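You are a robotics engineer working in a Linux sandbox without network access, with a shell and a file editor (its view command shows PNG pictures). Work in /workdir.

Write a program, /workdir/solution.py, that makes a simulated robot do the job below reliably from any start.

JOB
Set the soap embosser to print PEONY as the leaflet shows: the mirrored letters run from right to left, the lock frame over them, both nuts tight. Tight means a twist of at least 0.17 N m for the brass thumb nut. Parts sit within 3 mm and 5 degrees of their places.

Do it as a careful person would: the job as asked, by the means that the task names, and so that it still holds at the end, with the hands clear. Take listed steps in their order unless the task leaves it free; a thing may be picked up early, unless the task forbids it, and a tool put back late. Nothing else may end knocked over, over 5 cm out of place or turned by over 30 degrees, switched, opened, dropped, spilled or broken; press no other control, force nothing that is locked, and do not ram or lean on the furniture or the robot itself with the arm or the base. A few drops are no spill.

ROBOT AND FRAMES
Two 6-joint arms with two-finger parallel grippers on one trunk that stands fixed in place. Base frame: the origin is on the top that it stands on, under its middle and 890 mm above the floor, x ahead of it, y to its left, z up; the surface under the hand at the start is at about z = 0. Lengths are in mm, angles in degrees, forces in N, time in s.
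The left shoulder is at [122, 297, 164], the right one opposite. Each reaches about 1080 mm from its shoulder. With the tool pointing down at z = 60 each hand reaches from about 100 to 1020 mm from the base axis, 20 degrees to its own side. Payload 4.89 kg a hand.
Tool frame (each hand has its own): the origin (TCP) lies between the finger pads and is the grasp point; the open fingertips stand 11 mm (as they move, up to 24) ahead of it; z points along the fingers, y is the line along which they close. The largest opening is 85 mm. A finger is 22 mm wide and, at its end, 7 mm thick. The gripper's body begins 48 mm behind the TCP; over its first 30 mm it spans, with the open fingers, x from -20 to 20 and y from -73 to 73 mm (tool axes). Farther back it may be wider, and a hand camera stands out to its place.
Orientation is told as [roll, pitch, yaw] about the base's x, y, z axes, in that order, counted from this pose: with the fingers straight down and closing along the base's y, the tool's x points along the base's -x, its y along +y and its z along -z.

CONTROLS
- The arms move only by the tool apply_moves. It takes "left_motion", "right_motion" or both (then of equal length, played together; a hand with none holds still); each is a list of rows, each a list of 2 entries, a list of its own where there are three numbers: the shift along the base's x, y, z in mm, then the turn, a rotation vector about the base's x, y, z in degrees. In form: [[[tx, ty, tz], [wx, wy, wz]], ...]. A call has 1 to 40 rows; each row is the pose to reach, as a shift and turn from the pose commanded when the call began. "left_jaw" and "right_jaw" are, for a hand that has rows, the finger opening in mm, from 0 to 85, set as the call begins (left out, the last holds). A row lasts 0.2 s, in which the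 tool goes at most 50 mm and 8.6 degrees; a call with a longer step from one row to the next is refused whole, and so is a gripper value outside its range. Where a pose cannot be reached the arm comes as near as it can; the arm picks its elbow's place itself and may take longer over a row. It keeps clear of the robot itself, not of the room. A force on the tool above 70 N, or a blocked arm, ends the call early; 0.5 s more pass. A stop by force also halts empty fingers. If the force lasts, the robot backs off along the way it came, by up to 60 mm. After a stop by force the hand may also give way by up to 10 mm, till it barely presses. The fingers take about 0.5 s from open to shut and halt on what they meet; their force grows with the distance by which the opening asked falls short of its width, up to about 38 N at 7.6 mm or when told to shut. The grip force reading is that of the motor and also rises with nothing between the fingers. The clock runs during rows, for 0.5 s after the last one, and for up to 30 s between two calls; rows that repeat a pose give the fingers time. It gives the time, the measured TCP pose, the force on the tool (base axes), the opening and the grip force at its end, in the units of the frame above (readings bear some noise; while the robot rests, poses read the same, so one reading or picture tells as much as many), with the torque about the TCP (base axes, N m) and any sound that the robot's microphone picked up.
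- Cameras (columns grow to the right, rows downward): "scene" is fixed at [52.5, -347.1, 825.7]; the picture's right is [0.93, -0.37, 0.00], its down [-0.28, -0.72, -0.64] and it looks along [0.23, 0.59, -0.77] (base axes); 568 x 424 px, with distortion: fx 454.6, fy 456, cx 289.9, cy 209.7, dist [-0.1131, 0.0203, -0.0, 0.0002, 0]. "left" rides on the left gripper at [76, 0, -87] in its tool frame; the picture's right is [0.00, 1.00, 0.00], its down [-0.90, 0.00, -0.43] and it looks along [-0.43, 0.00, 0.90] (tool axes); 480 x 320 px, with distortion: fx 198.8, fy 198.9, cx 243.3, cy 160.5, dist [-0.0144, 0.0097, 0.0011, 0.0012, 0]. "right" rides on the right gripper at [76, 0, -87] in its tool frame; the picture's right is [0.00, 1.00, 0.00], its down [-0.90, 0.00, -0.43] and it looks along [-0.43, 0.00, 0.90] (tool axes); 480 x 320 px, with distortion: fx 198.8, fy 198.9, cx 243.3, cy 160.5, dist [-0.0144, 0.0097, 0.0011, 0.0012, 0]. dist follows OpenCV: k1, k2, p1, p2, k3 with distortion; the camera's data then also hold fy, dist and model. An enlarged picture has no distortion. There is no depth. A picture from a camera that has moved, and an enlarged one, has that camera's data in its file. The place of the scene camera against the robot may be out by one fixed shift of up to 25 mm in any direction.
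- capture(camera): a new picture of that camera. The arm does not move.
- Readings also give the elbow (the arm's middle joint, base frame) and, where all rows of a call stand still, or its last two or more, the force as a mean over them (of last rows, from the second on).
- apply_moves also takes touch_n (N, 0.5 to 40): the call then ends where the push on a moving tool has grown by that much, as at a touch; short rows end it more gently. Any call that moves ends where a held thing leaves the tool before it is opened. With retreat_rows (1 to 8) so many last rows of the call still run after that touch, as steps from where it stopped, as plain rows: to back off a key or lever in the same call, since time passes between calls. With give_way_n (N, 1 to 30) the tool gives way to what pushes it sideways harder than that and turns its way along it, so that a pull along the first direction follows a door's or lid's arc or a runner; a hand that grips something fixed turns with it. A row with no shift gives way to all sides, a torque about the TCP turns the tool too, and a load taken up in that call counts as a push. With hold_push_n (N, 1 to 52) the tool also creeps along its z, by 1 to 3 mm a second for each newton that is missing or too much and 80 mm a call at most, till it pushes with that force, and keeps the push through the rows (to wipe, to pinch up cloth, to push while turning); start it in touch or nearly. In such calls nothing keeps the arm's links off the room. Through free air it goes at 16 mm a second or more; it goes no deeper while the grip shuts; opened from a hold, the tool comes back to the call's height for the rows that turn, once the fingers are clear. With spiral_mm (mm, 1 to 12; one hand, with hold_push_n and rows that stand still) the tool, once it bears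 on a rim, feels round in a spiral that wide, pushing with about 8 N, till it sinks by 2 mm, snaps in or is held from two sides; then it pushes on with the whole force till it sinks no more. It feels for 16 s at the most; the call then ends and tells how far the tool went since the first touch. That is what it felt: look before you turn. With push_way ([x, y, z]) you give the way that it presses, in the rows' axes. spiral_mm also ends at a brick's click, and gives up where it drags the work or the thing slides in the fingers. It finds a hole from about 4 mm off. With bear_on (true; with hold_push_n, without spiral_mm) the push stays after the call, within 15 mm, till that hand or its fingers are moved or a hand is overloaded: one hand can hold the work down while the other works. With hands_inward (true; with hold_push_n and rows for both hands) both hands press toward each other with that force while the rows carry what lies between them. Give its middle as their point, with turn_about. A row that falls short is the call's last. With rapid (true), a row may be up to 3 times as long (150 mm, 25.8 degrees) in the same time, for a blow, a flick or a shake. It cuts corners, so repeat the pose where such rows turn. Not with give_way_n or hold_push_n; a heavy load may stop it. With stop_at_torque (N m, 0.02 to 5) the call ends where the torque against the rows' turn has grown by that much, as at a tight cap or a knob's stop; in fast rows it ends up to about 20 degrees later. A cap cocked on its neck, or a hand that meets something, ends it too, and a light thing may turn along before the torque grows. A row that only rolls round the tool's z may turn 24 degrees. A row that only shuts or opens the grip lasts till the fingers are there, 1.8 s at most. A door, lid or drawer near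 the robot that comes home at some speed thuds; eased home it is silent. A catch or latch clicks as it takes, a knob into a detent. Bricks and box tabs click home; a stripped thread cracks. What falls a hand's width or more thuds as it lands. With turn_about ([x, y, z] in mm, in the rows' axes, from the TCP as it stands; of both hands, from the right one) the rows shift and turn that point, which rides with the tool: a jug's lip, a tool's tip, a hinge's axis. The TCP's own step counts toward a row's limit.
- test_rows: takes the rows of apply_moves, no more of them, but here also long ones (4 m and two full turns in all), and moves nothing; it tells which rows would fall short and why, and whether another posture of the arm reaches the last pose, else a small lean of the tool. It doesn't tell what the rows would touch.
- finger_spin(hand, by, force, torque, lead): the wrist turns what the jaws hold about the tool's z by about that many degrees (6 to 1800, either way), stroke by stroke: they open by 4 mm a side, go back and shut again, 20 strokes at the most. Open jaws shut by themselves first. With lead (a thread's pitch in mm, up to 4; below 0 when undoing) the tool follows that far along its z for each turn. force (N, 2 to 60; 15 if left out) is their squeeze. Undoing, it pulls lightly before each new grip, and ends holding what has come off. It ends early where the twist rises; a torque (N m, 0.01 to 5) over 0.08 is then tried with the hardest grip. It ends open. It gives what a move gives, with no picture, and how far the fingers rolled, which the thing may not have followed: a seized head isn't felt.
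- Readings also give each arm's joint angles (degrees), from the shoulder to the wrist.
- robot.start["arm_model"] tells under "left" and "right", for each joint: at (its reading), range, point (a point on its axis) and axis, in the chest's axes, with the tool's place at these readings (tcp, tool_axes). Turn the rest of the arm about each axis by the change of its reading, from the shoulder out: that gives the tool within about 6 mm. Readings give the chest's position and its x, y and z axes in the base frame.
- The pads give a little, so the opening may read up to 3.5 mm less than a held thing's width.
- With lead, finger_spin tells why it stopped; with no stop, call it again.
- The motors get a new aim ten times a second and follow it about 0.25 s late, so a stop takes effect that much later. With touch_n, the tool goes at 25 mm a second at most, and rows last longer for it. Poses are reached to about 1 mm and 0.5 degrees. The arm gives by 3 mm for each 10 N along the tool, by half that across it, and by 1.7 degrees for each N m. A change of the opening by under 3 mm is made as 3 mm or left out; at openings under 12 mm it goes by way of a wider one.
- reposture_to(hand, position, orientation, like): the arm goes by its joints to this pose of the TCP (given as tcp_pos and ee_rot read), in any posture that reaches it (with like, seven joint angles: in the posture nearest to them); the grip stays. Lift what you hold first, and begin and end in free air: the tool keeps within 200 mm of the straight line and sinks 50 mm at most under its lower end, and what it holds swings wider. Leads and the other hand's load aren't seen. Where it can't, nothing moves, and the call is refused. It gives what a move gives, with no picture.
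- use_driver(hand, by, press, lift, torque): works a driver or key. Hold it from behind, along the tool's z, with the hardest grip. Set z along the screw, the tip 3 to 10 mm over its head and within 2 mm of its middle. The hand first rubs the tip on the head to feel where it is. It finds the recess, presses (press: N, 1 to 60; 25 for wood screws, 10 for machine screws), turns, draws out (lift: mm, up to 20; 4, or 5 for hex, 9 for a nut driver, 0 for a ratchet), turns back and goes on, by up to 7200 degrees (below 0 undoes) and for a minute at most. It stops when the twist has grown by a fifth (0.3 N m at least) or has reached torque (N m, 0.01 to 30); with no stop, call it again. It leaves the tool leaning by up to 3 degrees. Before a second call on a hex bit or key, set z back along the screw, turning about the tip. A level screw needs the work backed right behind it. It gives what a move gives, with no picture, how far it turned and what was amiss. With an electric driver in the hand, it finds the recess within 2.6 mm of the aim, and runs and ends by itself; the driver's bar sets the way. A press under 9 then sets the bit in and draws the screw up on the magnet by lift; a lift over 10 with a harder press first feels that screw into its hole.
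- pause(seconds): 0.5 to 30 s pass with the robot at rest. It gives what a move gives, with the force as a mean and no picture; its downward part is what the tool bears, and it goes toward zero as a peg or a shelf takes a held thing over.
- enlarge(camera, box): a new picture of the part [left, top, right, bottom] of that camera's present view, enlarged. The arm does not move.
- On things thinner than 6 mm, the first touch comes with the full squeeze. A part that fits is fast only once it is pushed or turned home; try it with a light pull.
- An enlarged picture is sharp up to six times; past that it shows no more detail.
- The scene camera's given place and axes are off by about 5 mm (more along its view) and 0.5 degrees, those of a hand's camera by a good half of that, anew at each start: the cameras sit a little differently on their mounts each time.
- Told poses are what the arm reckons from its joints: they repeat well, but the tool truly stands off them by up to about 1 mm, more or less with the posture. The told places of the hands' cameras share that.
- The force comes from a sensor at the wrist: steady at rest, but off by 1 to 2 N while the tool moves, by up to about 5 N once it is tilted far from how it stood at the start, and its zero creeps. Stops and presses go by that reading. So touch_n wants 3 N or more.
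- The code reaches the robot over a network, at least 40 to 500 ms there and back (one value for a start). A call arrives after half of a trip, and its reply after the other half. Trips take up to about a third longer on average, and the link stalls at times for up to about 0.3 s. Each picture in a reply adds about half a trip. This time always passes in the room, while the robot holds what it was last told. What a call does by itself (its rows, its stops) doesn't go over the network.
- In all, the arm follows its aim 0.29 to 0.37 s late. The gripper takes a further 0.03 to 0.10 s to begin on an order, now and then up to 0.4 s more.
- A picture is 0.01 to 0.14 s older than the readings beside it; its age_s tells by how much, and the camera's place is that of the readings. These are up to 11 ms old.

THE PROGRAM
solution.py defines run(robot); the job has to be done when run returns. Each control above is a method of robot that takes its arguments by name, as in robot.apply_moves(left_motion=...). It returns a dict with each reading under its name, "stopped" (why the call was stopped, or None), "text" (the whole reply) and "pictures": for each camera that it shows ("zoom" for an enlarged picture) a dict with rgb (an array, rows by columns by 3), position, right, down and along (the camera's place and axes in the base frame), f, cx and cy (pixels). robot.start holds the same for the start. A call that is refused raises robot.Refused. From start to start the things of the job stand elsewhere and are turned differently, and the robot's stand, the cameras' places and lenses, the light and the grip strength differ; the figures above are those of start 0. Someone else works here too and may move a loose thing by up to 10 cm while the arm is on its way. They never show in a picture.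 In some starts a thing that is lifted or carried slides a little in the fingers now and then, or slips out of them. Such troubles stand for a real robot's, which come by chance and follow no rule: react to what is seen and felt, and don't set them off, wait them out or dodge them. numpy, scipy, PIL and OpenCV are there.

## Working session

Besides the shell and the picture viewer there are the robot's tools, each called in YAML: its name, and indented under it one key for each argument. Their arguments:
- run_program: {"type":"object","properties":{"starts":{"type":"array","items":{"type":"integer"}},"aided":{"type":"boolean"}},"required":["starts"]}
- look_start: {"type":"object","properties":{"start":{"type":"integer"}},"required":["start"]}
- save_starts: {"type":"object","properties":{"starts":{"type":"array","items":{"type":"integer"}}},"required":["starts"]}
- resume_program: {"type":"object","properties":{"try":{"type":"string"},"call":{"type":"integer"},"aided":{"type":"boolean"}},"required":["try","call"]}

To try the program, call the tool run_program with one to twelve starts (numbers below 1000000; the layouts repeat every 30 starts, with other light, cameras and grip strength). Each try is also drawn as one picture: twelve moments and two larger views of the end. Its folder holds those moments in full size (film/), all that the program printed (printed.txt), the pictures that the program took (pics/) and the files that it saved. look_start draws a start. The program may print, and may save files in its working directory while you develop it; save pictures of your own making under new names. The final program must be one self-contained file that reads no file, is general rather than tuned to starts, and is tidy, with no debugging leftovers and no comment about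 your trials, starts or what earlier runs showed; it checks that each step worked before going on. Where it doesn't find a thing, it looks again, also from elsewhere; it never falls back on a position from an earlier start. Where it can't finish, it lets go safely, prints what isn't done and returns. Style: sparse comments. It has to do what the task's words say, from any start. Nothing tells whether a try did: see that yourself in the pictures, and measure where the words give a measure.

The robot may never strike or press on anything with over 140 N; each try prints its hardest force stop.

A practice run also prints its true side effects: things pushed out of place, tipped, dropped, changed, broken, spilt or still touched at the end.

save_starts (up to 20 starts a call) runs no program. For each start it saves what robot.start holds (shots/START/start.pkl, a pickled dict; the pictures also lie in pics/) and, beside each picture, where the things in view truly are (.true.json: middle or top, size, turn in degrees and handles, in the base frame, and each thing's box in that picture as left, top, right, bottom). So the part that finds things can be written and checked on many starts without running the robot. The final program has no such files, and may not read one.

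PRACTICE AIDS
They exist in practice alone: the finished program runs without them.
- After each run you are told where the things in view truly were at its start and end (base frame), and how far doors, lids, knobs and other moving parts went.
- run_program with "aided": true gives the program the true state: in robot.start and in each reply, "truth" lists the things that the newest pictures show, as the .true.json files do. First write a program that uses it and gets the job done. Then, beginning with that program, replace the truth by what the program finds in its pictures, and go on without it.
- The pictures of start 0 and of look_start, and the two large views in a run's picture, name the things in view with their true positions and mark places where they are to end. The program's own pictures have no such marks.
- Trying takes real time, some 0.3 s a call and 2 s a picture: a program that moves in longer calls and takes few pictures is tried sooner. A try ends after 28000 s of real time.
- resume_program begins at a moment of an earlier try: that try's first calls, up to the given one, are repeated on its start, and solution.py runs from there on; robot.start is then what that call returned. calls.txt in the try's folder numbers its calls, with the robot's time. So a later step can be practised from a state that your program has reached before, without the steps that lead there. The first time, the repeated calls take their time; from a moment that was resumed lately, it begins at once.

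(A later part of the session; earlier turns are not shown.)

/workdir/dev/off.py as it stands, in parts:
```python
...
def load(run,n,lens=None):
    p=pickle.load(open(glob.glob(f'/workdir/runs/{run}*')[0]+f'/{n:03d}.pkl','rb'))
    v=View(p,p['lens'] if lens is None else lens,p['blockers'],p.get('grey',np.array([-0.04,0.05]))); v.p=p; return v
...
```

run_program:
  starts: [91,92,93,96,97,99,100,103,106,109,112,119]

```text
start 91: the program ran to its end; ended at 820 s after 261 calls; force stops 0; side effects: none; picture: runs/044_start91/film.png
truly, at the start (base frame, mm): embosser base middle [267.0, -62.0, 18.0], turned 23.0 degrees; letter p block middle [357.0, 175.0, 21.0], turned -86.0 degrees; letter e block middle [298.0, 268.0, 21.0], turned 49.0 degrees; letter o block middle [278.0, 166.0, 21.0], turned -86.0 degrees; letter n block middle [342.0, 318.0, 21.0], turned -81.0 degrees; letter y block middle [352.0, 222.0, 21.0], turned -82.0 degrees; lock frame middle [343.0, -314.0, 19.0], turned -95.0 degrees; brass thumb nut middle [257.0, -266.0, 16.0], turned -95.0 degrees; brass thumb nut middle [294.0, -310.0, 16.0], turned -107.0 degrees; soap embosser leaflet middle [582.0, 94.0, 133.0], turned -97.0 degrees; soap loaf middle [608.0, -304.0, 49.0], turned 14.0 degrees; soap loaf middle [579.0, -211.0, 49.0], turned 14.0 degrees; letter t block middle [347.0, 270.0, 21.0], turned -88.0 degrees; letter board middle [310.0, 242.0, 4.0], turned -84.0 degrees; letter l block middle [273.0, 214.0, 21.0], turned -82.0 degrees; lock frame board middle [303.0, -311.0, 8.0], turned -95.0 degrees
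truly, at the end (base frame, mm): embosser base middle [267.0, -62.0, 18.0], turned 23.0 degrees; letter p block middle [236.0, -75.0, 27.0], turned -157.0 degrees; letter e block middle [251.0, -69.0, 27.0], turned -157.0 degrees; letter o block middle [266.0, -62.0, 27.0], turned -157.0 degrees; letter n block middle [282.0, -55.0, 27.0], turned -157.0 degrees; letter y block middle [298.0, -49.0, 27.0], turned -157.0 degrees; lock frame middle [266.0, -63.0, 25.0], turned 23.0 degrees; brass thumb nut middle [338.0, -32.0, 37.0], turned 98.0 degrees; brass thumb nut middle [195.0, -92.0, 36.0], turned -129.0 degrees
truly, parts that move: soap box flap turns from 0 (shut) to 135 (open) degrees: 135 at the start, 135 to 135 on the way, 135 at the end
The embosser is set to PEONY and both nuts are tight.

start 92: the program ran to its end; ended at 1007 s after 320 calls; force stops 0; side effects: none; picture: runs/044_start92/film.png
truly, at the start (base frame, mm): embosser base middle [354.0, 12.0, 18.0], turned 84.0 degrees; letter p block middle [344.0, 229.0, 21.0], turned -89.0 degrees; letter e block middle [297.0, 347.0, 21.0], turned -28.0 degrees; letter o block middle [305.0, 238.0, 21.0], turned 28.0 degrees; letter n block middle [337.0, 373.0, 21.0], turned -84.0 degrees; letter y block middle [342.0, 277.0, 21.0], turned -85.0 degrees; lock frame middle [348.0, -254.0, 19.0], turned -88.0 degrees; brass thumb nut middle [257.0, -217.0, 16.0], turned -88.0 degrees; brass thumb nut middle [275.0, -312.0, 16.0], turned -117.0 degrees; soap loaf middle [579.0, -161.0, 49.0], turned 14.0 degrees; soap loaf middle [608.0, -254.0, 49.0], turned 14.0 degrees; soap embosser leaflet middle [532.0, 200.0, 133.0], turned -86.0 degrees; scrap tub middle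 [650.0, -490.0, 40.0], turned -87.0 degrees; soap crumb middle [620.0, -495.0, 6.0], turned 150.0 degrees; lock frame board middle [308.0, -256.0, 8.0], turned -88.0 degrees; sponge middle [550.0, 730.0, 16.0]
truly, at the end (base frame, mm): embosser base middle [382.0, 221.0, 18.0], turned 102.0 degrees; letter p block middle [389.0, 188.0, 27.0], turned -77.0 degrees; letter e block middle [385.0, 204.0, 27.0], turned -77.0 degrees; letter o block middle [382.0, 221.0, 27.0], turned -78.0 degrees; letter n block middle [378.0, 237.0, 27.0], turned 102.0 degrees; letter y block middle [375.0, 254.0, 27.0], turned -78.0 degrees; lock frame middle [382.0, 220.0, 25.0], turned -78.0 degrees; brass thumb nut middle [398.0, 144.0, 36.0], turned 129.0 degrees; brass thumb nut middle [365.0, 297.0, 37.0], turned 165.0 degrees
While starting the nut at the Y end: the base is not where it was
The embosser is set to PEONY and both nuts are tight.

start 93: the program ran to its end; ended at 786 s after 285 calls; force stops 0; side effects: none; picture: runs/044_start93/film.png
truly, at the start (base frame, mm): embosser base middle [268.0, -15.0, 18.0], turned -33.0 degrees; letter p block middle [364.0, 125.0, 21.0], turned -64.0 degrees; letter e block middle [302.0, 272.0, 21.0], turned 156.0 degrees; letter o block middle [265.0, 123.0, 21.0], turned -92.0 degrees; letter n block middle [345.0, 267.0, 21.0], turned -87.0 degrees; letter y block middle [305.0, 125.0, 21.0], turned 176.0 degrees; lock frame middle [351.0, -356.0, 19.0], turned -91.0 degrees; brass thumb nut middle [295.0, -294.0, 16.0], turned -149.0 degrees; brass thumb nut middle [294.0, -365.0, 16.0], turned -140.0 degrees; soap loaf middle [579.0, -261.0, 49.0], turned 14.0 degrees; soap loaf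 middle [608.0, -354.0, 49.0], turned 14.0 degrees; soap embosser leaflet middle [585.0, 68.0, 133.0], turned -87.0 degrees; letter t block middle [345.0, 219.0, 21.0], turned -94.0 degrees; letter board middle [305.0, 195.0, 4.0], turned -90.0 degrees; lock frame board middle [311.0, -355.0, 8.0], turned -91.0 degrees; letter l block middle [265.0, 171.0, 21.0], turned -88.0 degrees
truly, at the end (base frame, mm): embosser base middle [267.0, -15.0, 18.0], turned -33.0 degrees; letter p block middle [296.0, -33.0, 27.0], turned -33.0 degrees; letter e block middle [281.0, -24.0, 27.0], turned -33.0 degrees; letter o block middle [268.0, -15.0, 27.0], turned -33.0 degrees; letter n block middle [253.0, -6.0, 27.0], turned -33.0 degrees; letter y block middle [239.0, 4.0, 27.0], turned -33.0 degrees; lock frame middle [267.0, -14.0, 25.0], turned -33.0 degrees; brass thumb nut middle [332.0, -58.0, 36.0], turned 89.0 degrees; brass thumb nut middle [202.0, 28.0, 37.0], turned 116.0 degrees
While setting the letter P: it is not where it was
The embosser is set to PEONY and both nuts are tight.

start 96: the program ran to its end; ended at 753 s after 265 calls; force stops 0; side effects: none; picture: runs/044_start96/film.png
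truly, at the start (base frame, mm): embosser base middle [290.0, 40.0, 18.0], turned -80.0 degrees; letter p block middle [354.0, 229.0, 21.0], turned -84.0 degrees; letter e block middle [292.0, 370.0, 21.0], turned -15.0 degrees; letter o block middle [275.0, 217.0, 21.0], turned -84.0 degrees; letter n block middle [333.0, 371.0, 21.0], turned -79.0 degrees; letter y block middle [349.0, 291.0, 21.0], turned 96.0 degrees; lock frame middle [362.0, -252.0, 19.0], turned -85.0 degrees; brass thumb nut middle [276.0, -205.0, 16.0], turned -27.0 degrees; brass thumb nut middle [321.0, -321.0, 16.0], turned -169.0 degrees; soap embosser leaflet middle [555.0, 173.0, 133.0], turned -92.0 degrees; soap loaf middle [579.0, -161.0, 49.0], turned 14.0 degrees; soap loaf middle [608.0, -254.0, 49.0], turned 14.0 degrees; lock frame board middle [322.0, -255.0, 8.0], turned -85.0 degrees; letter t block middle [340.0, 324.0, 21.0], turned -86.0 degrees; letter board middle [304.0, 294.0, 4.0], turned -82.0 degrees; scrap tub middle [650.0, -490.0, 40.0], turned -87.0 degrees
truly, at the end (base frame, mm): embosser base middle [288.0, 39.0, 18.0], turned -80.0 degrees; letter p block middle [293.0, 6.0, 27.0], turned -80.0 degrees; letter e block middle [291.0, 22.0, 27.0], turned -80.0 degrees; letter o block middle [288.0, 39.0, 27.0], turned -80.0 degrees; letter n block middle [285.0, 55.0, 27.0], turned 100.0 degrees; letter y block middle [282.0, 73.0, 27.0], turned -80.0 degrees; lock frame middle [288.0, 39.0, 25.0], turned -80.0 degrees; brass thumb nut middle [301.0, -38.0, 36.0], turned -178.0 degrees; brass thumb nut middle [274.0, 116.0, 37.0], turned 108.0 degrees
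The embosser is set to PEONY and both nuts are tight.

start 97: the program ran to its end; ended at 889 s after 277 calls; force stops 0; side effects: none; picture: runs/044_start97/film.png
truly, at the start (base frame, mm): embosser base middle [269.0, -48.0, 18.0], turned -154.0 degrees; letter p block middle [333.0, 169.0, 21.0], turned 19.0 degrees; letter e block middle [278.0, 201.0, 21.0], turned -88.0 degrees; letter o block middle [263.0, 134.0, 21.0], turned 99.0 degrees; letter n block middle [361.0, 273.0, 21.0], turned -132.0 degrees; letter y block middle [316.0, 275.0, 21.0], turned 140.0 degrees; lock frame middle [314.0, -344.0, 19.0], turned -87.0 degrees; brass thumb nut middle [245.0, -325.0, 16.0], turned 5.0 degrees; brass thumb nut middle [261.0, -394.0, 16.0], turned -20.0 degrees; soap embosser leaflet middle [585.0, 42.0, 133.0], turned -95.0 degrees; scrap tub middle [650.0, -590.0, 40.0], turned -87.0 degrees; soap loaf middle [608.0, -354.0, 49.0], turned 14.0 degrees; soap box flap middle [554.0, -748.0, 117.0], turned to 135.0 degrees (shut 0.0, open 135.0); letter t block middle [345.0, 219.0, 21.0], turned -94.0 degrees; letter board middle [305.0, 195.0, 4.0], turned -90.0 degrees; soap loaf middle [579.0, -261.0, 49.0], turned 14.0 degrees
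truly, at the end (base frame, mm): embosser base middle [267.0, -44.0, 18.0], turned -154.0 degrees; letter p block middle [237.0, -59.0, 27.0], turned -154.0 degrees; letter e block middle [251.0, -51.0, 27.0], turned -154.0 degrees; letter o block middle [267.0, -44.0, 27.0], turned 26.0 degrees; letter n block middle [282.0, -36.0, 27.0], turned 25.0 degrees; letter y block middle [297.0, -29.0, 27.0], turned -155.0 degrees; lock frame middle [266.0, -44.0, 25.0], turned 26.0 degrees; brass thumb nut middle [196.0, -78.0, 36.0], turned -176.0 degrees; brass thumb nut middle [337.0, -10.0, 37.0], turned -173.0 degrees
truly, parts that move: soap box flap turns from 0 (shut) to 135 (open) degrees: 135 at the start, 135 to 135 on the way, 135 at the end
While setting the letter P: it is not where it was
The embosser is set to PEONY and both nuts are tight.

start 99: the program ran to its end; ended at 871 s after 276 calls; force stops 0; side effects: none; picture: runs/044_start99/film.png
truly, at the start (base frame, mm): embosser base middle [256.0, 40.0, 18.0], turned -105.0 degrees; letter p block middle [344.0, 232.0, 21.0], turned -90.0 degrees; letter e block middle [297.0, 316.0, 21.0], turned 2.0 degrees; letter o block middle [264.0, 229.0, 21.0], turned -90.0 degrees; letter n block middle [250.0, 338.0, 21.0], turned -174.0 degrees; letter y block middle [359.0, 295.0, 21.0], turned -118.0 degrees; lock frame middle [361.0, -258.0, 19.0], turned -87.0 degrees; brass thumb nut middle [265.0, -329.0, 16.0], turned -114.0 degrees; soap loaf middle [608.0, -254.0, 49.0], turned 14.0 degrees; soap loaf middle [579.0, -161.0, 49.0], turned 14.0 degrees; soap embosser leaflet middle [574.0, 176.0, 133.0], turned -99.0 degrees; scrap tub middle [650.0, -490.0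, 40.0], turned -87.0 degrees; soap crumb middle [631.0, -465.0, 6.0], turned 70.0 degrees; soap crumb middle [620.0, -495.0, 6.0], turned 150.0 degrees; letter t block middle [340.0, 328.0, 21.0], turned -92.0 degrees; letter board middle [301.0, 303.0, 4.0], turned -88.0 degrees
truly, at the end (base frame, mm): embosser base middle [254.0, 42.0, 18.0], turned -105.0 degrees; letter p block middle [246.0, 9.0, 27.0], turned -105.0 degrees; letter e block middle [250.0, 25.0, 27.0], turned -105.0 degrees; letter o block middle [254.0, 42.0, 27.0], turned -105.0 degrees; letter n block middle [258.0, 58.0, 27.0], turned -105.0 degrees; letter y block middle [263.0, 74.0, 27.0], turned -105.0 degrees; lock frame middle [254.0, 41.0, 25.0], turned -105.0 degrees; brass thumb nut middle [234.0, -34.0, 36.0], turned 94.0 degrees; brass thumb nut middle [274.0, 117.0, 37.0], turned 178.0 degrees
While setting the letter O: it is not where it was
The embosser is set to PEONY and both nuts are tight.

start 100: the program ran to its end; ended at 788 s after 279 calls; force stops 0; side effects: none; picture: runs/044_start100/film.png
truly, at the start (base frame, mm): embosser base middle [263.0, 21.0, 18.0], turned -127.0 degrees; letter p block middle [308.0, 228.0, 21.0], turned 25.0 degrees; letter e block middle [297.0, 267.0, 21.0], turned -97.0 degrees; letter o block middle [250.0, 219.0, 21.0], turned -93.0 degrees; letter n block middle [300.0, 341.0, 21.0], turned -4.0 degrees; letter y block middle [346.0, 273.0, 21.0], turned -56.0 degrees; lock frame middle [346.0, -267.0, 19.0], turned -90.0 degrees; brass thumb nut middle [256.0, -226.0, 16.0], turned -90.0 degrees; brass thumb nut middle [256.0, -287.0, 16.0], turned 119.0 degrees; soap loaf middle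 [608.0, -254.0, 49.0], turned 14.0 degrees; soap loaf middle [579.0, -161.0, 49.0], turned 14.0 degrees; soap embosser leaflet middle [567.0, 168.0, 133.0], turned -84.0 degrees; lock frame board middle [306.0, -267.0, 8.0], turned -90.0 degrees; letter t block middle [332.0, 314.0, 21.0], turned -95.0 degrees; scrap tub middle [650.0, -490.0, 40.0], turned -87.0 degrees; letter board middle [292.0, 290.0, 4.0], turned -91.0 degrees
truly, at the end (base frame, mm): embosser base middle [262.0, 23.0, 18.0], turned -127.0 degrees; letter p block middle [242.0, -4.0, 27.0], turned -127.0 degrees; letter e block middle [252.0, 9.0, 27.0], turned -127.0 degrees; letter o block middle [261.0, 23.0, 27.0], turned -128.0 degrees; letter n block middle [272.0, 36.0, 27.0], turned -127.0 degrees; letter y block middle [282.0, 50.0, 27.0], turned -127.0 degrees; lock frame middle [262.0, 22.0, 25.0], turned -127.0 degrees; brass thumb nut middle [214.0, -40.0, 36.0], turned 122.0 degrees; brass thumb nut middle [309.0, 85.0, 37.0], turned 6.0 degrees
truly, parts that move: soap box flap turns from 0 (shut) to 135 (open) degrees: 135 at the start, 135 to 135 on the way, 135 at the end
While setting the letter Y: it slipped out of the fingers
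The embosser is set to PEONY and both nuts are tight.

start 103: the program ran to its end; ended at 810 s after 270 calls; force stops 0; side effects: none; picture: runs/044_start103/film.png
truly, at the start (base frame, mm): embosser base middle [284.0, -66.0, 18.0], turned 60.0 degrees; letter p block middle [349.0, 122.0, 21.0], turned -98.0 degrees; letter e block middle [314.0, 229.0, 21.0], turned -155.0 degrees; letter o block middle [270.0, 130.0, 21.0], turned -98.0 degrees; letter n block middle [363.0, 266.0, 21.0], turned -93.0 degrees; letter y block middle [312.0, 174.0, 21.0], turned 142.0 degrees; lock frame middle [359.0, -357.0, 19.0], turned -95.0 degrees; brass thumb nut middle [306.0, -282.0, 16.0], turned 162.0 degrees; brass thumb nut middle [264.0, -355.0, 16.0], turned 42.0 degrees; soap loaf middle [608.0, -354.0, 49.0], turned 14.0 degrees; soap embosser leaflet middle [562.0, 61.0, 133.0], turned -87.0 degrees; soap loaf middle [579.0, -261.0, 49.0], turned 14.0 degrees; scrap tub middle [650.0, -590.0, 40.0], turned -87.0 degrees; soap crumb middle [620.0, -595.0, 6.0], turned 150.0 degrees; lock frame board middle [319.0, -353.0, 8.0], turned -95.0 degrees; letter t block middle [359.0, 218.0, 21.0], turned -100.0 degrees
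truly, at the end (base frame, mm): embosser base middle [282.0, -65.0, 18.0], turned 60.0 degrees; letter p block middle [266.0, -95.0, 27.0], turned -120.0 degrees; letter e block middle [274.0, -80.0, 27.0], turned -120.0 degrees; letter o block middle [282.0, -65.0, 27.0], turned -120.0 degrees; letter n block middle [290.0, -51.0, 27.0], turned 60.0 degrees; letter y block middle [299.0, -36.0, 27.0], turned -120.0 degrees; lock frame middle [283.0, -65.0, 25.0], turned 60.0 degrees; brass thumb nut middle [244.0, -133.0, 36.0], turned -21.0 degrees; brass thumb nut middle [321.0, 3.0, 37.0], turned -68.0 degrees
The embosser is set to PEONY and both nuts are tight.

start 106: the program ran to its end; ended at 1262 s after 291 calls; force stops 0; side effects: none; picture: runs/044_start106/film.png
truly, at the start (base frame, mm): embosser base middle [298.0, 9.0, 18.0], turned 120.0 degrees; letter p block middle [349.0, 216.0, 21.0], turned 34.0 degrees; letter e block middle [251.0, 276.0, 21.0], turned -90.0 degrees; letter o block middle [274.0, 192.0, 21.0], turned -153.0 degrees; letter n block middle [299.0, 248.0, 21.0], turned -175.0 degrees; letter y block middle [293.0, 300.0, 21.0], turned -155.0 degrees; lock frame middle [340.0, -317.0, 19.0], turned -90.0 degrees; brass thumb nut middle [260.0, -275.0, 16.0], turned -15.0 degrees; brass thumb nut middle [250.0, -357.0, 16.0], turned -90.0 degrees; soap embosser leaflet middle [578.0, 92.0, 133.0], turned -98.0 degrees; soap loaf middle [579.0, -211.0, 49.0], turned 14.0 degrees; soap loaf middle [608.0, -304.0, 49.0], turned 14.0 degrees; letter t block middle [331.0, 282.0, 21.0], turned -90.0 degrees; lock frame board middle [300.0, -317.0, 8.0], turned -90.0 degrees; letter board middle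 [293.0, 255.0, 4.0], turned -86.0 degrees; letter l block middle [255.0, 228.0, 21.0], turned -84.0 degrees
truly, at the end (base frame, mm): embosser base middle [297.0, 9.0, 18.0], turned 120.0 degrees; letter p block middle [313.0, -20.0, 27.0], turned -60.0 degrees; letter e block middle [305.0, -6.0, 27.0], turned -60.0 degrees; letter o block middle [297.0, 9.0, 27.0], turned 120.0 degrees; letter n block middle [288.0, 24.0, 27.0], turned 120.0 degrees; letter y block middle [280.0, 39.0, 27.0], turned -61.0 degrees; lock frame middle [298.0, 9.0, 25.0], turned -61.0 degrees; brass thumb nut middle [336.0, -59.0, 36.0], turned 172.0 degrees; brass thumb nut middle [259.0, 77.0, 36.0], turned -91.0 degrees
truly, parts that move: soap box flap turns from 0 (shut) to 135 (open) degrees: 135 at the start, 135 to 135 on the way, 135 at the end
While setting the letter E: it is not where it was
The embosser is set to PEONY and both nuts are tight.

start 109: the program ran to its end; ended at 776 s after 287 calls; force stops 0; side effects: none; picture: runs/044_start109/film.png
truly, at the start (base frame, mm): embosser base middle [288.0, -79.0, 18.0], turned -156.0 degrees; letter p block middle [303.0, 142.0, 21.0], turned -169.0 degrees; letter e block middle [342.0, 249.0, 21.0], turned -170.0 degrees; letter o block middle [354.0, 129.0, 21.0], turned -99.0 degrees; letter n block middle [307.0, 217.0, 21.0], turned -21.0 degrees; letter y block middle [348.0, 162.0, 21.0], turned -87.0 degrees; lock frame middle [353.0, -352.0, 19.0], turned -94.0 degrees; brass thumb nut middle [263.0, -279.0, 16.0], turned -82.0 degrees; brass thumb nut middle [271.0, -412.0, 16.0], turned 83.0 degrees; soap embosser leaflet middle [583.0, 51.0, 133.0], turned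 -99.0 degrees; soap loaf middle [608.0, -354.0, 49.0], turned 14.0 degrees; scrap tub middle [650.0, -590.0, 40.0], turned -87.0 degrees; soap loaf middle [579.0, -261.0, 49.0], turned 14.0 degrees; soap box flap middle [554.0, -748.0, 117.0], turned to 135.0 degrees (shut 0.0, open 135.0); letter t block middle [348.0, 210.0, 21.0], turned -93.0 degrees; letter board middle [308.0, 186.0, 4.0], turned -89.0 degrees
truly, at the end (base frame, mm): embosser base middle [287.0, -77.0, 18.0], turned -157.0 degrees; letter p block middle [256.0, -91.0, 27.0], turned -157.0 degrees; letter e block middle [272.0, -84.0, 27.0], turned -157.0 degrees; letter o block middle [288.0, -77.0, 27.0], turned -157.0 degrees; letter n block middle [303.0, -71.0, 27.0], turned -157.0 degrees; letter y block middle [319.0, -64.0, 27.0], turned -157.0 degrees; lock frame middle [288.0, -78.0, 25.0], turned 23.0 degrees; brass thumb nut middle [215.0, -108.0, 36.0], turned 94.0 degrees; brass thumb nut middle [359.0, -47.0, 37.0], turned -22.0 degrees
truly, parts that move: soap box flap turns from 0 (shut) to 135 (open) degrees: 135 at the start, 135 to 135 on the way, 135 at the end
While setting the letter O: it is not where it was
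The embosser is set to PEONY and both nuts are tight.

start 112: the program ran to its end; ended at 993 s after 281 calls; force stops 0; side effects: none; picture: runs/044_start112/film.png
truly, at the start (base frame, mm): embosser base middle [295.0, -52.0, 18.0], turned -117.0 degrees; letter p block middle [351.0, 123.0, 21.0], turned -94.0 degrees; letter e block middle [308.0, 232.0, 21.0], turned -37.0 degrees; letter o block middle [271.0, 126.0, 21.0], turned -94.0 degrees; letter n block middle [341.0, 272.0, 21.0], turned 140.0 degrees; letter y block middle [353.0, 170.0, 21.0], turned -90.0 degrees; lock frame middle [357.0, -346.0, 19.0], turned -97.0 degrees; brass thumb nut middle [272.0, -296.0, 16.0], turned -97.0 degrees; brass thumb nut middle [261.0, -413.0, 16.0], turned 72.0 degrees; soap embosser leaflet middle [571.0, 88.0, 133.0], turned -83.0 degrees; soap loaf middle [608.0, -354.0, 49.0], turned 14.0 degrees; scrap tub middle [650.0, -590.0, 40.0], turned -87.0 degrees; soap box flap middle [554.0, -748.0, 117.0], turned to 135.0 degrees (shut 0.0, open 135.0); letter t block middle [355.0, 218.0, 21.0], turned -96.0 degrees; letter board middle [314.0, 196.0, 4.0], turned -92.0 degrees; soap loaf middle [579.0, -261.0, 49.0], turned 14.0 degrees
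truly, at the end (base frame, mm): embosser base middle [292.0, -50.0, 18.0], turned -117.0 degrees; letter p block middle [277.0, -80.0, 27.0], turned -117.0 degrees; letter e block middle [285.0, -65.0, 27.0], turned -117.0 degrees; letter o block middle [292.0, -50.0, 27.0], turned -118.0 degrees; letter n block middle [300.0, -34.0, 27.0], turned 63.0 degrees; letter y block middle [308.0, -20.0, 27.0], turned -118.0 degrees; lock frame middle [293.0, -50.0, 25.0], turned 62.0 degrees; brass thumb nut middle [256.0, -119.0, 36.0], turned 49.0 degrees; brass thumb nut middle [328.0, 20.0, 37.0], turned -23.0 degrees
truly, parts that move: soap box flap turns from 0 (shut) to 135 (open) degrees: 135 at the start, 135 to 135 on the way, 135 at the end
The embosser is set to PEONY and both nuts are tight.

start 119: the program ran to its end; ended at 843 s after 299 calls; force stops 0; side effects: none; picture: runs/044_start119/film.png
truly, at the start (base frame, mm): embosser base middle [309.0, -48.0, 18.0], turned -127.0 degrees; letter p block middle [362.0, 122.0, 21.0], turned -14.0 degrees; letter e block middle [294.0, 213.0, 21.0], turned 43.0 degrees; letter o block middle [295.0, 124.0, 21.0], turned -29.0 degrees; letter n block middle [332.0, 272.0, 21.0], turned -83.0 degrees; letter y block middle [339.0, 176.0, 21.0], turned -84.0 degrees; brass thumb nut middle [261.0, -388.0, 16.0], turned -91.0 degrees; soap embosser leaflet middle [556.0, 49.0, 133.0], turned -90.0 degrees; soap loaf middle [608.0, -354.0, 49.0], turned 14.0 degrees; scrap tub middle [650.0, -590.0, 40.0], turned -87.0 degrees; soap crumb middle [631.0, -565.0, 6.0], turned 70.0 degrees; soap crumb middle [620.0, -595.0, 6.0], turned 150.0 degrees; soap box flap middle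 [554.0, -748.0, 117.0], turned to 135.0 degrees (shut 0.0, open 135.0); soap loaf middle [579.0, -261.0, 49.0], turned 14.0 degrees; rubber stamp middle [620.0, -740.0, 36.0], turned -90.0 degrees; soap box middle [520.0, -750.0, 50.0], turned -86.0 degrees
truly, at the end (base frame, mm): embosser base middle [309.0, -47.0, 18.0], turned -127.0 degrees; letter p block middle [289.0, -74.0, 27.0], turned -127.0 degrees; letter e block middle [299.0, -61.0, 27.0], turned -127.0 degrees; letter o block middle [309.0, -47.0, 27.0], turned -127.0 degrees; letter n block middle [319.0, -34.0, 27.0], turned -127.0 degrees; letter y block middle [329.0, -20.0, 27.0], turned -127.0 degrees; lock frame middle [309.0, -48.0, 25.0], turned 53.0 degrees; brass thumb nut middle [262.0, -109.0, 36.0], turned 123.0 degrees; brass thumb nut middle [356.0, 15.0, 37.0], turned 127.0 degrees
truly, parts that move: soap box flap turns from 0 (shut) to 135 (open) degrees: 135 at the start, 135 to 135 on the way, 135 at the end
While starting the nut at the Y end: it slipped out of the fingers
The embosser is set to PEONY and both nuts are tight.
```

```bash
cd /workdir; ls runs/044_start92 runs/044_start92/film; cat runs/044_start92/printed.txt; sed -n 195,275p runs/044_start92/calls.txt | cut -c1-260
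```

```text
runs/044_start92:
calls.txt
film
film.png
pics
printed.txt
solution.py

runs/044_start92/film:
00_0s.png
01_24s.png
02_67s.png
03_95s.png
04_142s.png
05_186s.png
06_266s.png
07_330s.png
08_464s.png
09_576s.png
10_890s.png
11_1007s.png
While starting the nut at the Y end: the base is not where it was
The embosser is set to PEONY and both nuts are tight.
195 401.8 s apply_moves
196 403.6 s apply_moves
197 404.7 s apply_moves
198 405.9 s apply_moves
199 407.1 s apply_moves
200 408.2 s apply_moves
201 410.1 s apply_moves
202 415.1 s apply_moves
203 416.7 s apply_moves
204 418.6 s apply_moves
205 419.8 s apply_moves
206 421.0 s apply_moves
207 426.1 s apply_moves
208 426.4 s enlarge
209 427.1 s enlarge
210 432.3 s apply_moves
211 432.6 s test_rows
212 439.6 s apply_moves
213 439.9 s enlarge
214 441.5 s apply_moves
215 443.2 s apply_moves
216 445.0 s apply_moves
217 447.0 s apply_moves
218 448.3 s apply_moves
219 452.7 s apply_moves
220 453.0 s enlarge
221 453.7 s enlarge
222 458.4 s apply_moves
223 459.8 s apply_moves
224 462.4 s apply_moves
225 464.3 s apply_moves
226 465.9 s apply_moves
227 469.9 s apply_moves
228 470.1 s enlarge
229 470.9 s enlarge
230 472.1 s enlarge
231 479.4 s apply_moves
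232 483.8 s apply_moves
233 484.1 s enlarge
234 484.9 s enlarge
235 486.0 s enlarge
236 492.3 s apply_moves
237 496.7 s apply_moves
238 497.0 s enlarge
239 497.8 s enlarge
240 499.8 s apply_moves
241 500.1 s enlarge
242 500.8 s enlarge
243 501.5 s enlarge
244 502.2 s enlarge
245 503.6 s enlarge
246 505.0 s enlarge
247 505.9 s enlarge
248 508.9 s apply_moves
249 509.2 s enlarge
250 509.9 s enlarge
251 510.7 s enlarge
252 511.4 s enlarge
253 516.9 s apply_moves
254 517.2 s enlarge
255 517.9 s enlarge
256 518.6 s enlarge
257 519.4 s enlarge
258 520.5 s enlarge
259 527.1 s apply_moves
260 531.5 s apply_moves
261 531.8 s enlarge
262 532.5 s enlarge
263 537.6 s apply_moves
264 538.0 s test_rows
265 545.1 s apply_moves
266 545.4 s enlarge
267 547.0 s apply_moves
268 548.7 s apply_moves
269 550.5 s apply_moves
270 552.4 s apply_moves
271 553.8 s apply_moves
272 559.8 s apply_moves
273 560.1 s enlarge
274 560.8 s enlarge
275 562.5 s apply_moves
```

View /workdir/runs/044_start92/film.png

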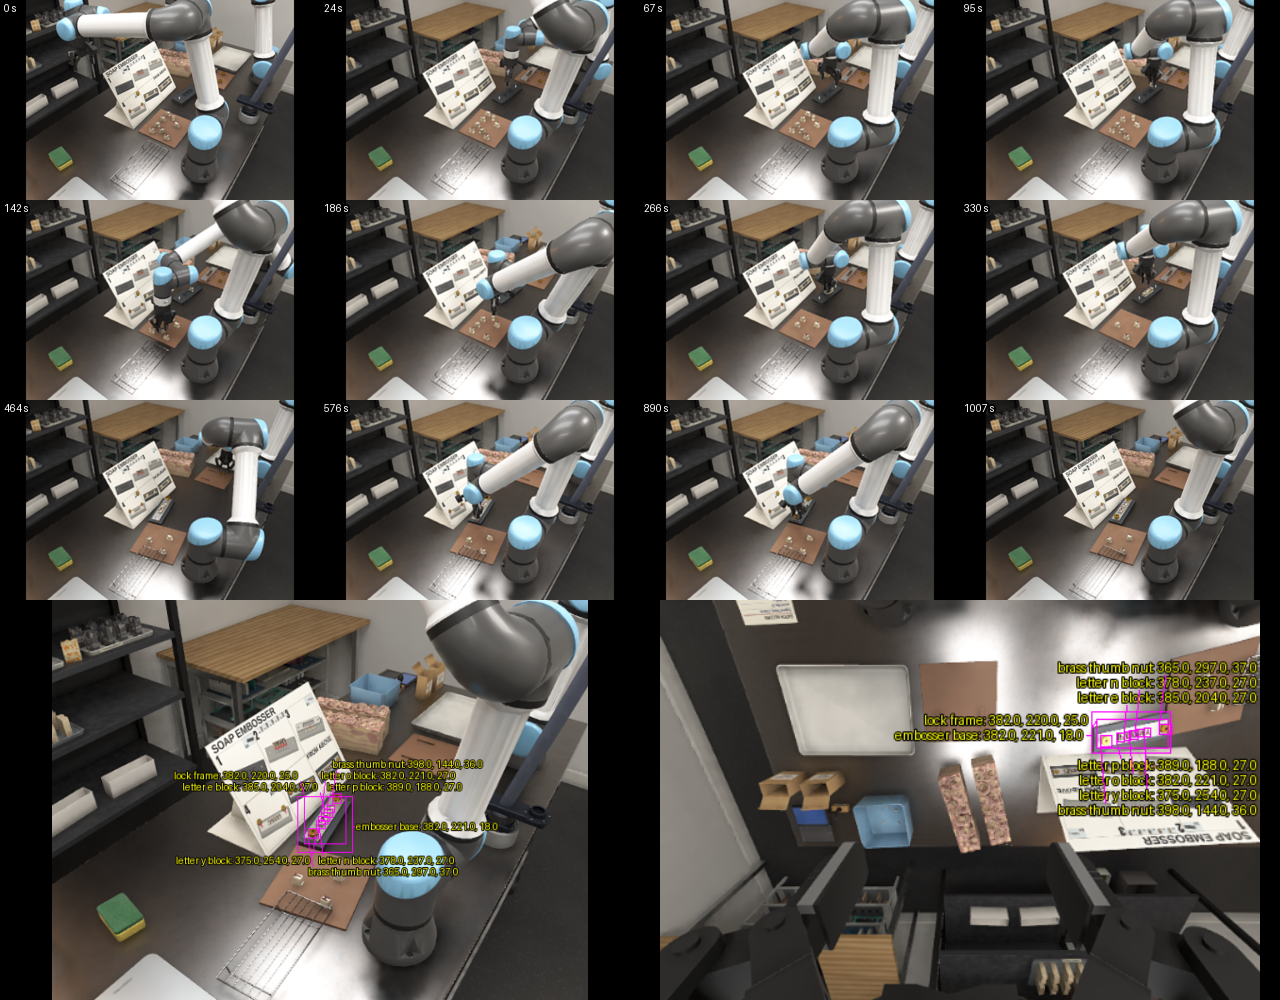

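```bash
cd /workdir; ls runs/044_start92/pics | grep -v json | tail -75 | tr '\n' ' '; sed -n 150,196p runs/044_start92/calls.txt | tr '\n' ';'; ls runs/044_start92/pics | grep json | tail -1; cat runs/044_start92/pics/$(ls runs/044_start92/pics | grep json | tail -1); cat mont.py
```

```text
116_zoom.png 129_zoom.png 131_zoom.png 134_zoom.png 135_zoom.png 139_zoom.png 147_zoom.png 148_zoom.png 161_zoom.png 163_zoom.png 166_zoom.png 167_zoom.png 171_zoom.png 179_zoom.png 180_zoom.png 186_zoom.png 188_zoom.png 193_zoom.png 194_zoom.png 198_zoom.png 205_zoom.png 206_zoom.png 213_zoom.png 215_zoom.png 218_zoom.png 219_zoom.png 222_zoom.png 230_zoom.png 231_zoom.png 246_zoom.png 247_zoom.png 252_zoom.png 259_zoom.png 260_zoom.png 268_zoom.png 269_zoom.png 270_zoom.png 273_zoom.png 274_zoom.png 275_zoom.png 279_zoom.png 280_zoom.png 282_zoom.png 283_zoom.png 284_zoom.png 285_zoom.png 286_zoom.png 287_zoom.png 288_zoom.png 290_zoom.png 291_zoom.png 292_zoom.png 293_zoom.png 295_zoom.png 296_zoom.png 297_zoom.png 299_zoom.png 300_zoom.png 303_zoom.png 304_zoom.png 308_zoom.png 316_zoom.png 317_zoom.png 327_zoom.png 329_zoom.png 338_zoom.png 340_zoom.png 343_zoom.png 345_zoom.png 354_zoom.png 356_zoom.png 358_zoom.png 360_zoom.png 366_zoom.png 368_zoom.png 150 323.1 s apply_moves;151 325.1 s apply_moves;152 326.4 s apply_moves;153 326.7 s enlarge;154 328.1 s apply_moves;155 328.4 s enlarge;156 330.1 s apply_moves;157 338.7 s apply_moves;158 343.0 s apply_moves;159 343.3 s enlarge;160 344.3 s enlarge;161 344.8 s test_rows;162 350.2 s apply_moves;163 350.5 s enlarge;164 352.1 s apply_moves;165 353.7 s apply_moves;166 355.4 s apply_moves;167 357.4 s apply_moves;168 358.7 s apply_moves;169 361.7 s apply_moves;170 362.0 s enlarge;171 362.9 s enlarge;172 364.4 s apply_moves;173 365.9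 s apply_moves;174 372.5 s apply_moves;175 374.5 s apply_moves;176 375.8 s apply_moves;177 376.1 s enlarge;178 377.4 s apply_moves;179 377.7 s enlarge;180 379.2 s apply_moves;181 383.8 s apply_moves;182 384.0 s enlarge;183 384.8 s enlarge;184 385.3 s test_rows;185 387.9 s apply_moves;186 388.2 s enlarge;187 389.8 s apply_moves;188 391.5 s apply_moves;189 393.3 s apply_moves;190 395.2 s apply_moves;191 396.6 s apply_moves;192 399.2 s apply_moves;193 399.5 s enlarge;194 400.2 s enlarge;195 401.8 s apply_moves;196 403.6 s apply_moves;368_zoom.json
{"position": [347.7, 105.8, 168.4], "right": [-0.9863, 0.1645, 0.0024], "down": [0.1496, 0.8909, 0.4289], "along": [0.0685, 0.4233, -0.9033], "f": 284.9, "cx": 297.7, "cy": 122.2, "age_s": 0.045}import cv2,numpy as np,sys
def mont(files,cols,out,scale=1.0,label=False):
    ims=[cv2.imread(f) if isinstance(f,str) else f for f in files]
    if scale!=1: ims=[cv2.resize(i,None,fx=scale,fy=scale,interpolation=cv2.INTER_CUBIC if scale>1 else cv2.INTER_AREA) for i in ims]
    h=max(i.shape[0] for i in ims); w=max(i.shape[1] for i in ims)
    rows=(len(ims)+cols-1)//cols
    M=np.zeros((rows*h,cols*w,3),np.uint8)
    for k,i in enumerate(ims):
        if i.ndim==2: i=cv2.cvtColor(i,cv2.COLOR_GRAY2BGR)
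        i=i.copy()
        if label and isinstance(files[k],str): cv2.putText(i,files[k].split('/')[-1][:-4],(3,14),0,0.5,(0,255,255),1)
        M[k//cols*h:k//cols*h+i.shape[0],k%cols*w:k%cols*w+i.shape[1]]=i
    cv2.imwrite(out,M)
if __name__=='__main__':
    mont(sys.argv[4:],int(sys.argv[2]),sys.argv[1],float(sys.argv[3]),True)
```

```bash
cd /workdir; P=runs/044_start92/pics; for n in 222 230 231 246 247 252 259 260 268 269 270 273 274 275 279 280; do echo $n $(python3 -c "import json;d=json.load(open('$P/${n}_zoom.json'));print(d['position'],d['right'])"); done; python mont.py pics/m.png 4 0.7 $(for n in 218 222 230 231 246 247 252 259 260 268 269 270 273 274 275 279; do echo $P/${n}_zoom.png; done); python mont.py pics/m2.png 2 1.2 runs/044_start92/film/07_330s.png runs/044_start92/film/08_464s.png
```

```text
222 [184.0, -237.1, 147.6] [-0.2602, 0.9656, -0.0026]
230 [310.4, -94.4, 164.4] [-0.6306, 0.7761, -0.0046]
231 [310.4, -94.5, 164.5] [-0.6305, 0.7762, -0.0048]
246 [338.2, -267.0, 280.8] [0.0017, 1.0, -0.0016]
247 [338.2, -267.0, 280.8] [0.0018, 1.0, -0.0015]
252 [250.1, -241.0, 149.7] [0.939, 0.3439, 0.003]
259 [321.3, 137.1, 168.9] [0.1046, 0.9943, -0.02]
260 [321.5, 138.6, 170.9] [0.1017, 0.9948, -0.0096]
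268 [338.6, -0.1, 282.8] [0.0075, 1.0, -0.0004]
269 [338.5, -0.2, 282.7] [0.0079, 1.0, -0.0003]
270 [338.5, -0.2, 282.7] [0.0079, 1.0, -0.0004]
273 [337.5, -199.7, 280.3] [-0.0032, 1.0, -0.0018]
274 [337.5, -199.7, 280.4] [-0.0031, 1.0, -0.0018]
275 [337.5, -199.7, 280.4] [-0.0031, 1.0, -0.0018]
279 [337.0, 199.8, 282.1] [0.0023, 1.0, -0.0017]
280 [337.0, 199.8, 282.1] [0.0022, 1.0, -0.0017]
```

View /workdir/pics/m.png

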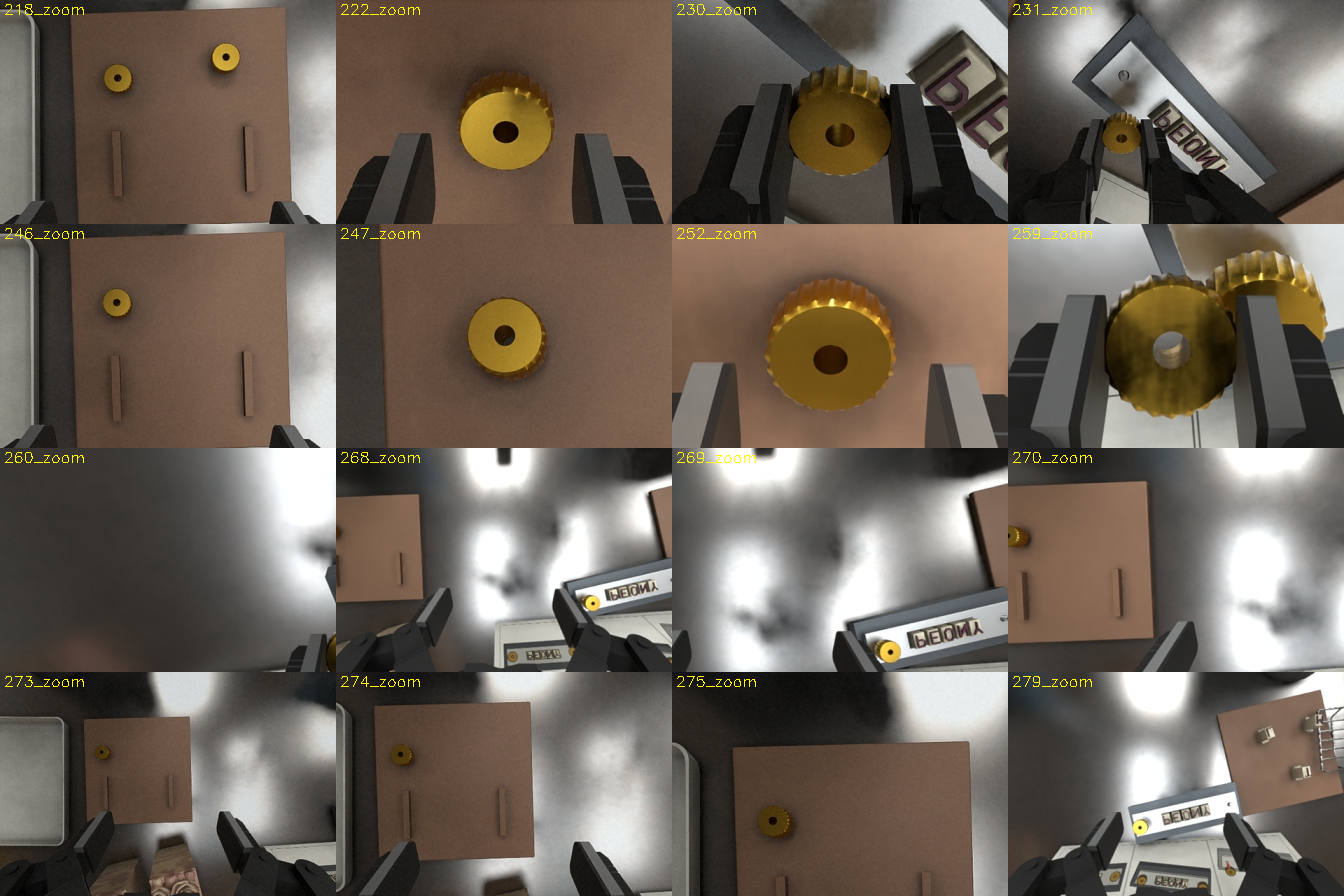

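View /workdir/pics/m2.png

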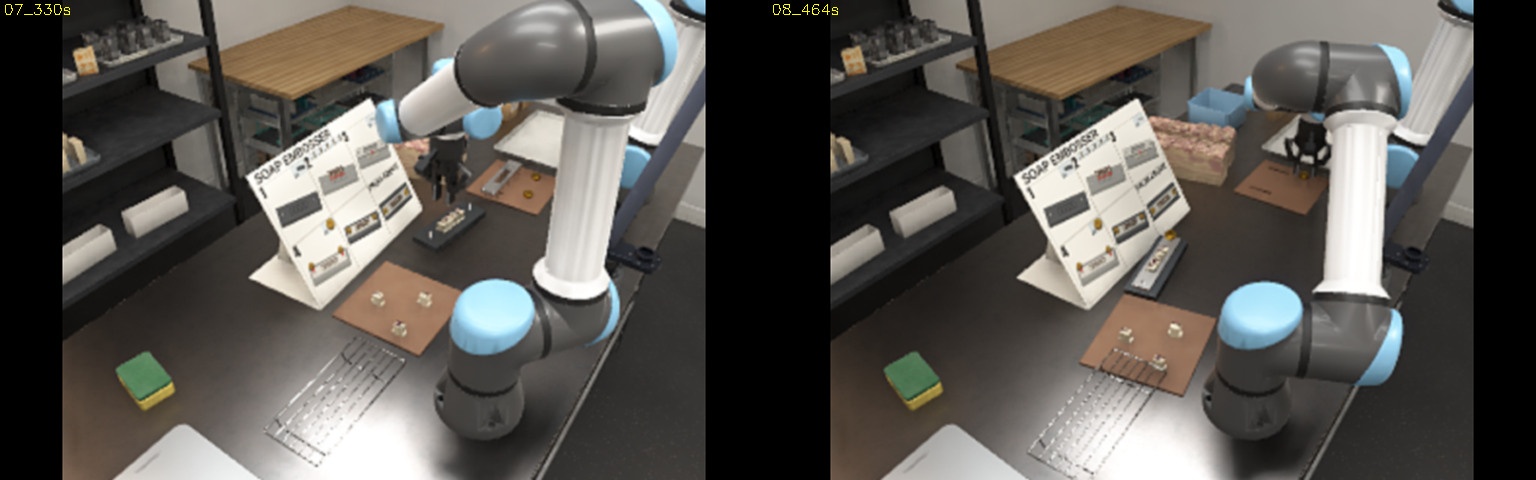

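```bash
cd /workdir; python3 - <<'E'
import json,glob,re
for s in (100,119):
    print(s)
    fs=sorted(glob.glob(f'runs/044_start{s}/pics/*_zoom.json'))
    print(' '.join(f"{f.split('/')[-1][:3]}:{[round(v) for v in json.load(open(f))['position']]}" for f in fs[28:]))
E
```

```text
100
107:[256, 298, 161] 115:[313, 84, 171] 116:[313, 84, 172] 127:[311, 83, 168] 129:[311, 83, 168] 133:[339, 290, 282] 134:[339, 290, 282] 138:[222, 347, 161] 146:[323, 98, 172] 147:[323, 98, 172] 158:[321, 98, 169] 160:[321, 98, 169] 163:[338, 291, 282] 164:[338, 291, 282] 168:[303, 338, 161] 177:[338, 276, 282] 178:[338, 276, 282] 179:[338, 276, 282] 180:[338, 276, 282] 183:[301, 339, 161] 191:[334, 112, 172] 192:[334, 112, 172] 200:[333, 112, 167] 202:[333, 112, 167] 208:[338, -259, 280] 209:[338, -259, 280] 212:[348, -343, 146] 220:[219, -40, 159] 221:[219, -40, 159] 227:[218, -40, 166] 230:[218, -40, 166] 233:[339, -258, 280] 234:[339, -258, 280] 237:[186, -252, 147] 244:[190, -79, 165] 245:[191, -79, 165] 258:[339, -258, 280] 259:[339, -258, 280] 263:[231, -217, 149] 271:[303, 148, 167] 272:[303, 148, 167] 281:[180, 24, 176] 283:[156, -25, 176] 294:[162, 15, 168] 296:[162, 15, 167] 298:[247, 122, 176] 300:[247, 121, 176] 309:[357, 144, 169] 311:[338, 120, 169] 313:[178, 25, 176] 315:[178, 25, 176] 321:[195, 32, 169] 323:[195, 32, 169]
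119
108:[338, 220, 282] 111:[226, 160, 162] 120:[357, 13, 173] 121:[357, 13, 173] 133:[353, 13, 170] 135:[354, 12, 169] 139:[338, 220, 283] 140:[338, 220, 283] 144:[322, 349, 161] 151:[368, 26, 171] 153:[368, 26, 171] 160:[366, 27, 169] 162:[366, 27, 168] 165:[337, 220, 282] 166:[337, 220, 282] 170:[332, 252, 162] 177:[378, 40, 173] 178:[378, 40, 173] 187:[376, 39, 173] 188:[376, 39, 173] 196:[376, 42, 168] 198:[376, 42, 168] 204:[338, -329, 280] 205:[338, -329, 280] 209:[356, -274, 146] 217:[263, -111, 159] 218:[263, -111, 159] 226:[263, -110, 167] 228:[263, -110, 167] 232:[338, -328, 280] 233:[338, -328, 280] 237:[238, -238, 150] 245:[227, -84, 168] 246:[227, -85, 168] 260:[338, -329, 280] 261:[338, -329, 280] 265:[237, -318, 149] 278:[338, -238, 280] 279:[338, -238, 280] 280:[338, -238, 280] 281:[338, -238, 280] 285:[256, -251, 150] 293:[294, 4, 167] 294:[294, 4, 167] 303:[227, -47, 177] 305:[203, -96, 177] 316:[208, -58, 169] 318:[208, -58, 169] 320:[294, 50, 176] 322:[294, 50, 176] 331:[297, 62, 169] 333:[297, 62, 168] 335:[224, -46, 177] 337:[224, -46, 177] 343:[242, -39, 168] 345:[242, -39, 168]
```

```bash
cd /workdir; A=runs/044_start100/pics; B=runs/044_start119/pics; python mont.py pics/m.png 4 0.7 $A/163_zoom.png $A/168_zoom.png $A/177_zoom.png $A/183_zoom.png $B/260_zoom.png $B/265_zoom.png $B/278_zoom.png $B/285_zoom.png; cat runs/044_start119/calls.txt | sed -n 222,242p | tr '\n' ';'
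```

```text
222 408.0 s enlarge;223 413.1 s apply_moves;224 413.2 s test_rows;225 420.4 s apply_moves;226 420.5 s enlarge;227 421.7 s apply_moves;228 423.3 s apply_moves;229 424.8 s apply_moves;230 426.6 s apply_moves;231 427.7 s apply_moves;232 429.6 s apply_moves;233 430.8 s apply_moves;234 432.5 s apply_moves;235 439.9 s apply_moves;236 444.0 s apply_moves;237 444.1 s enlarge;238 444.6 s enlarge;239 445.0 s enlarge;240 445.5 s enlarge;241 450.5 s apply_moves;242 450.6 s test_rows;
```

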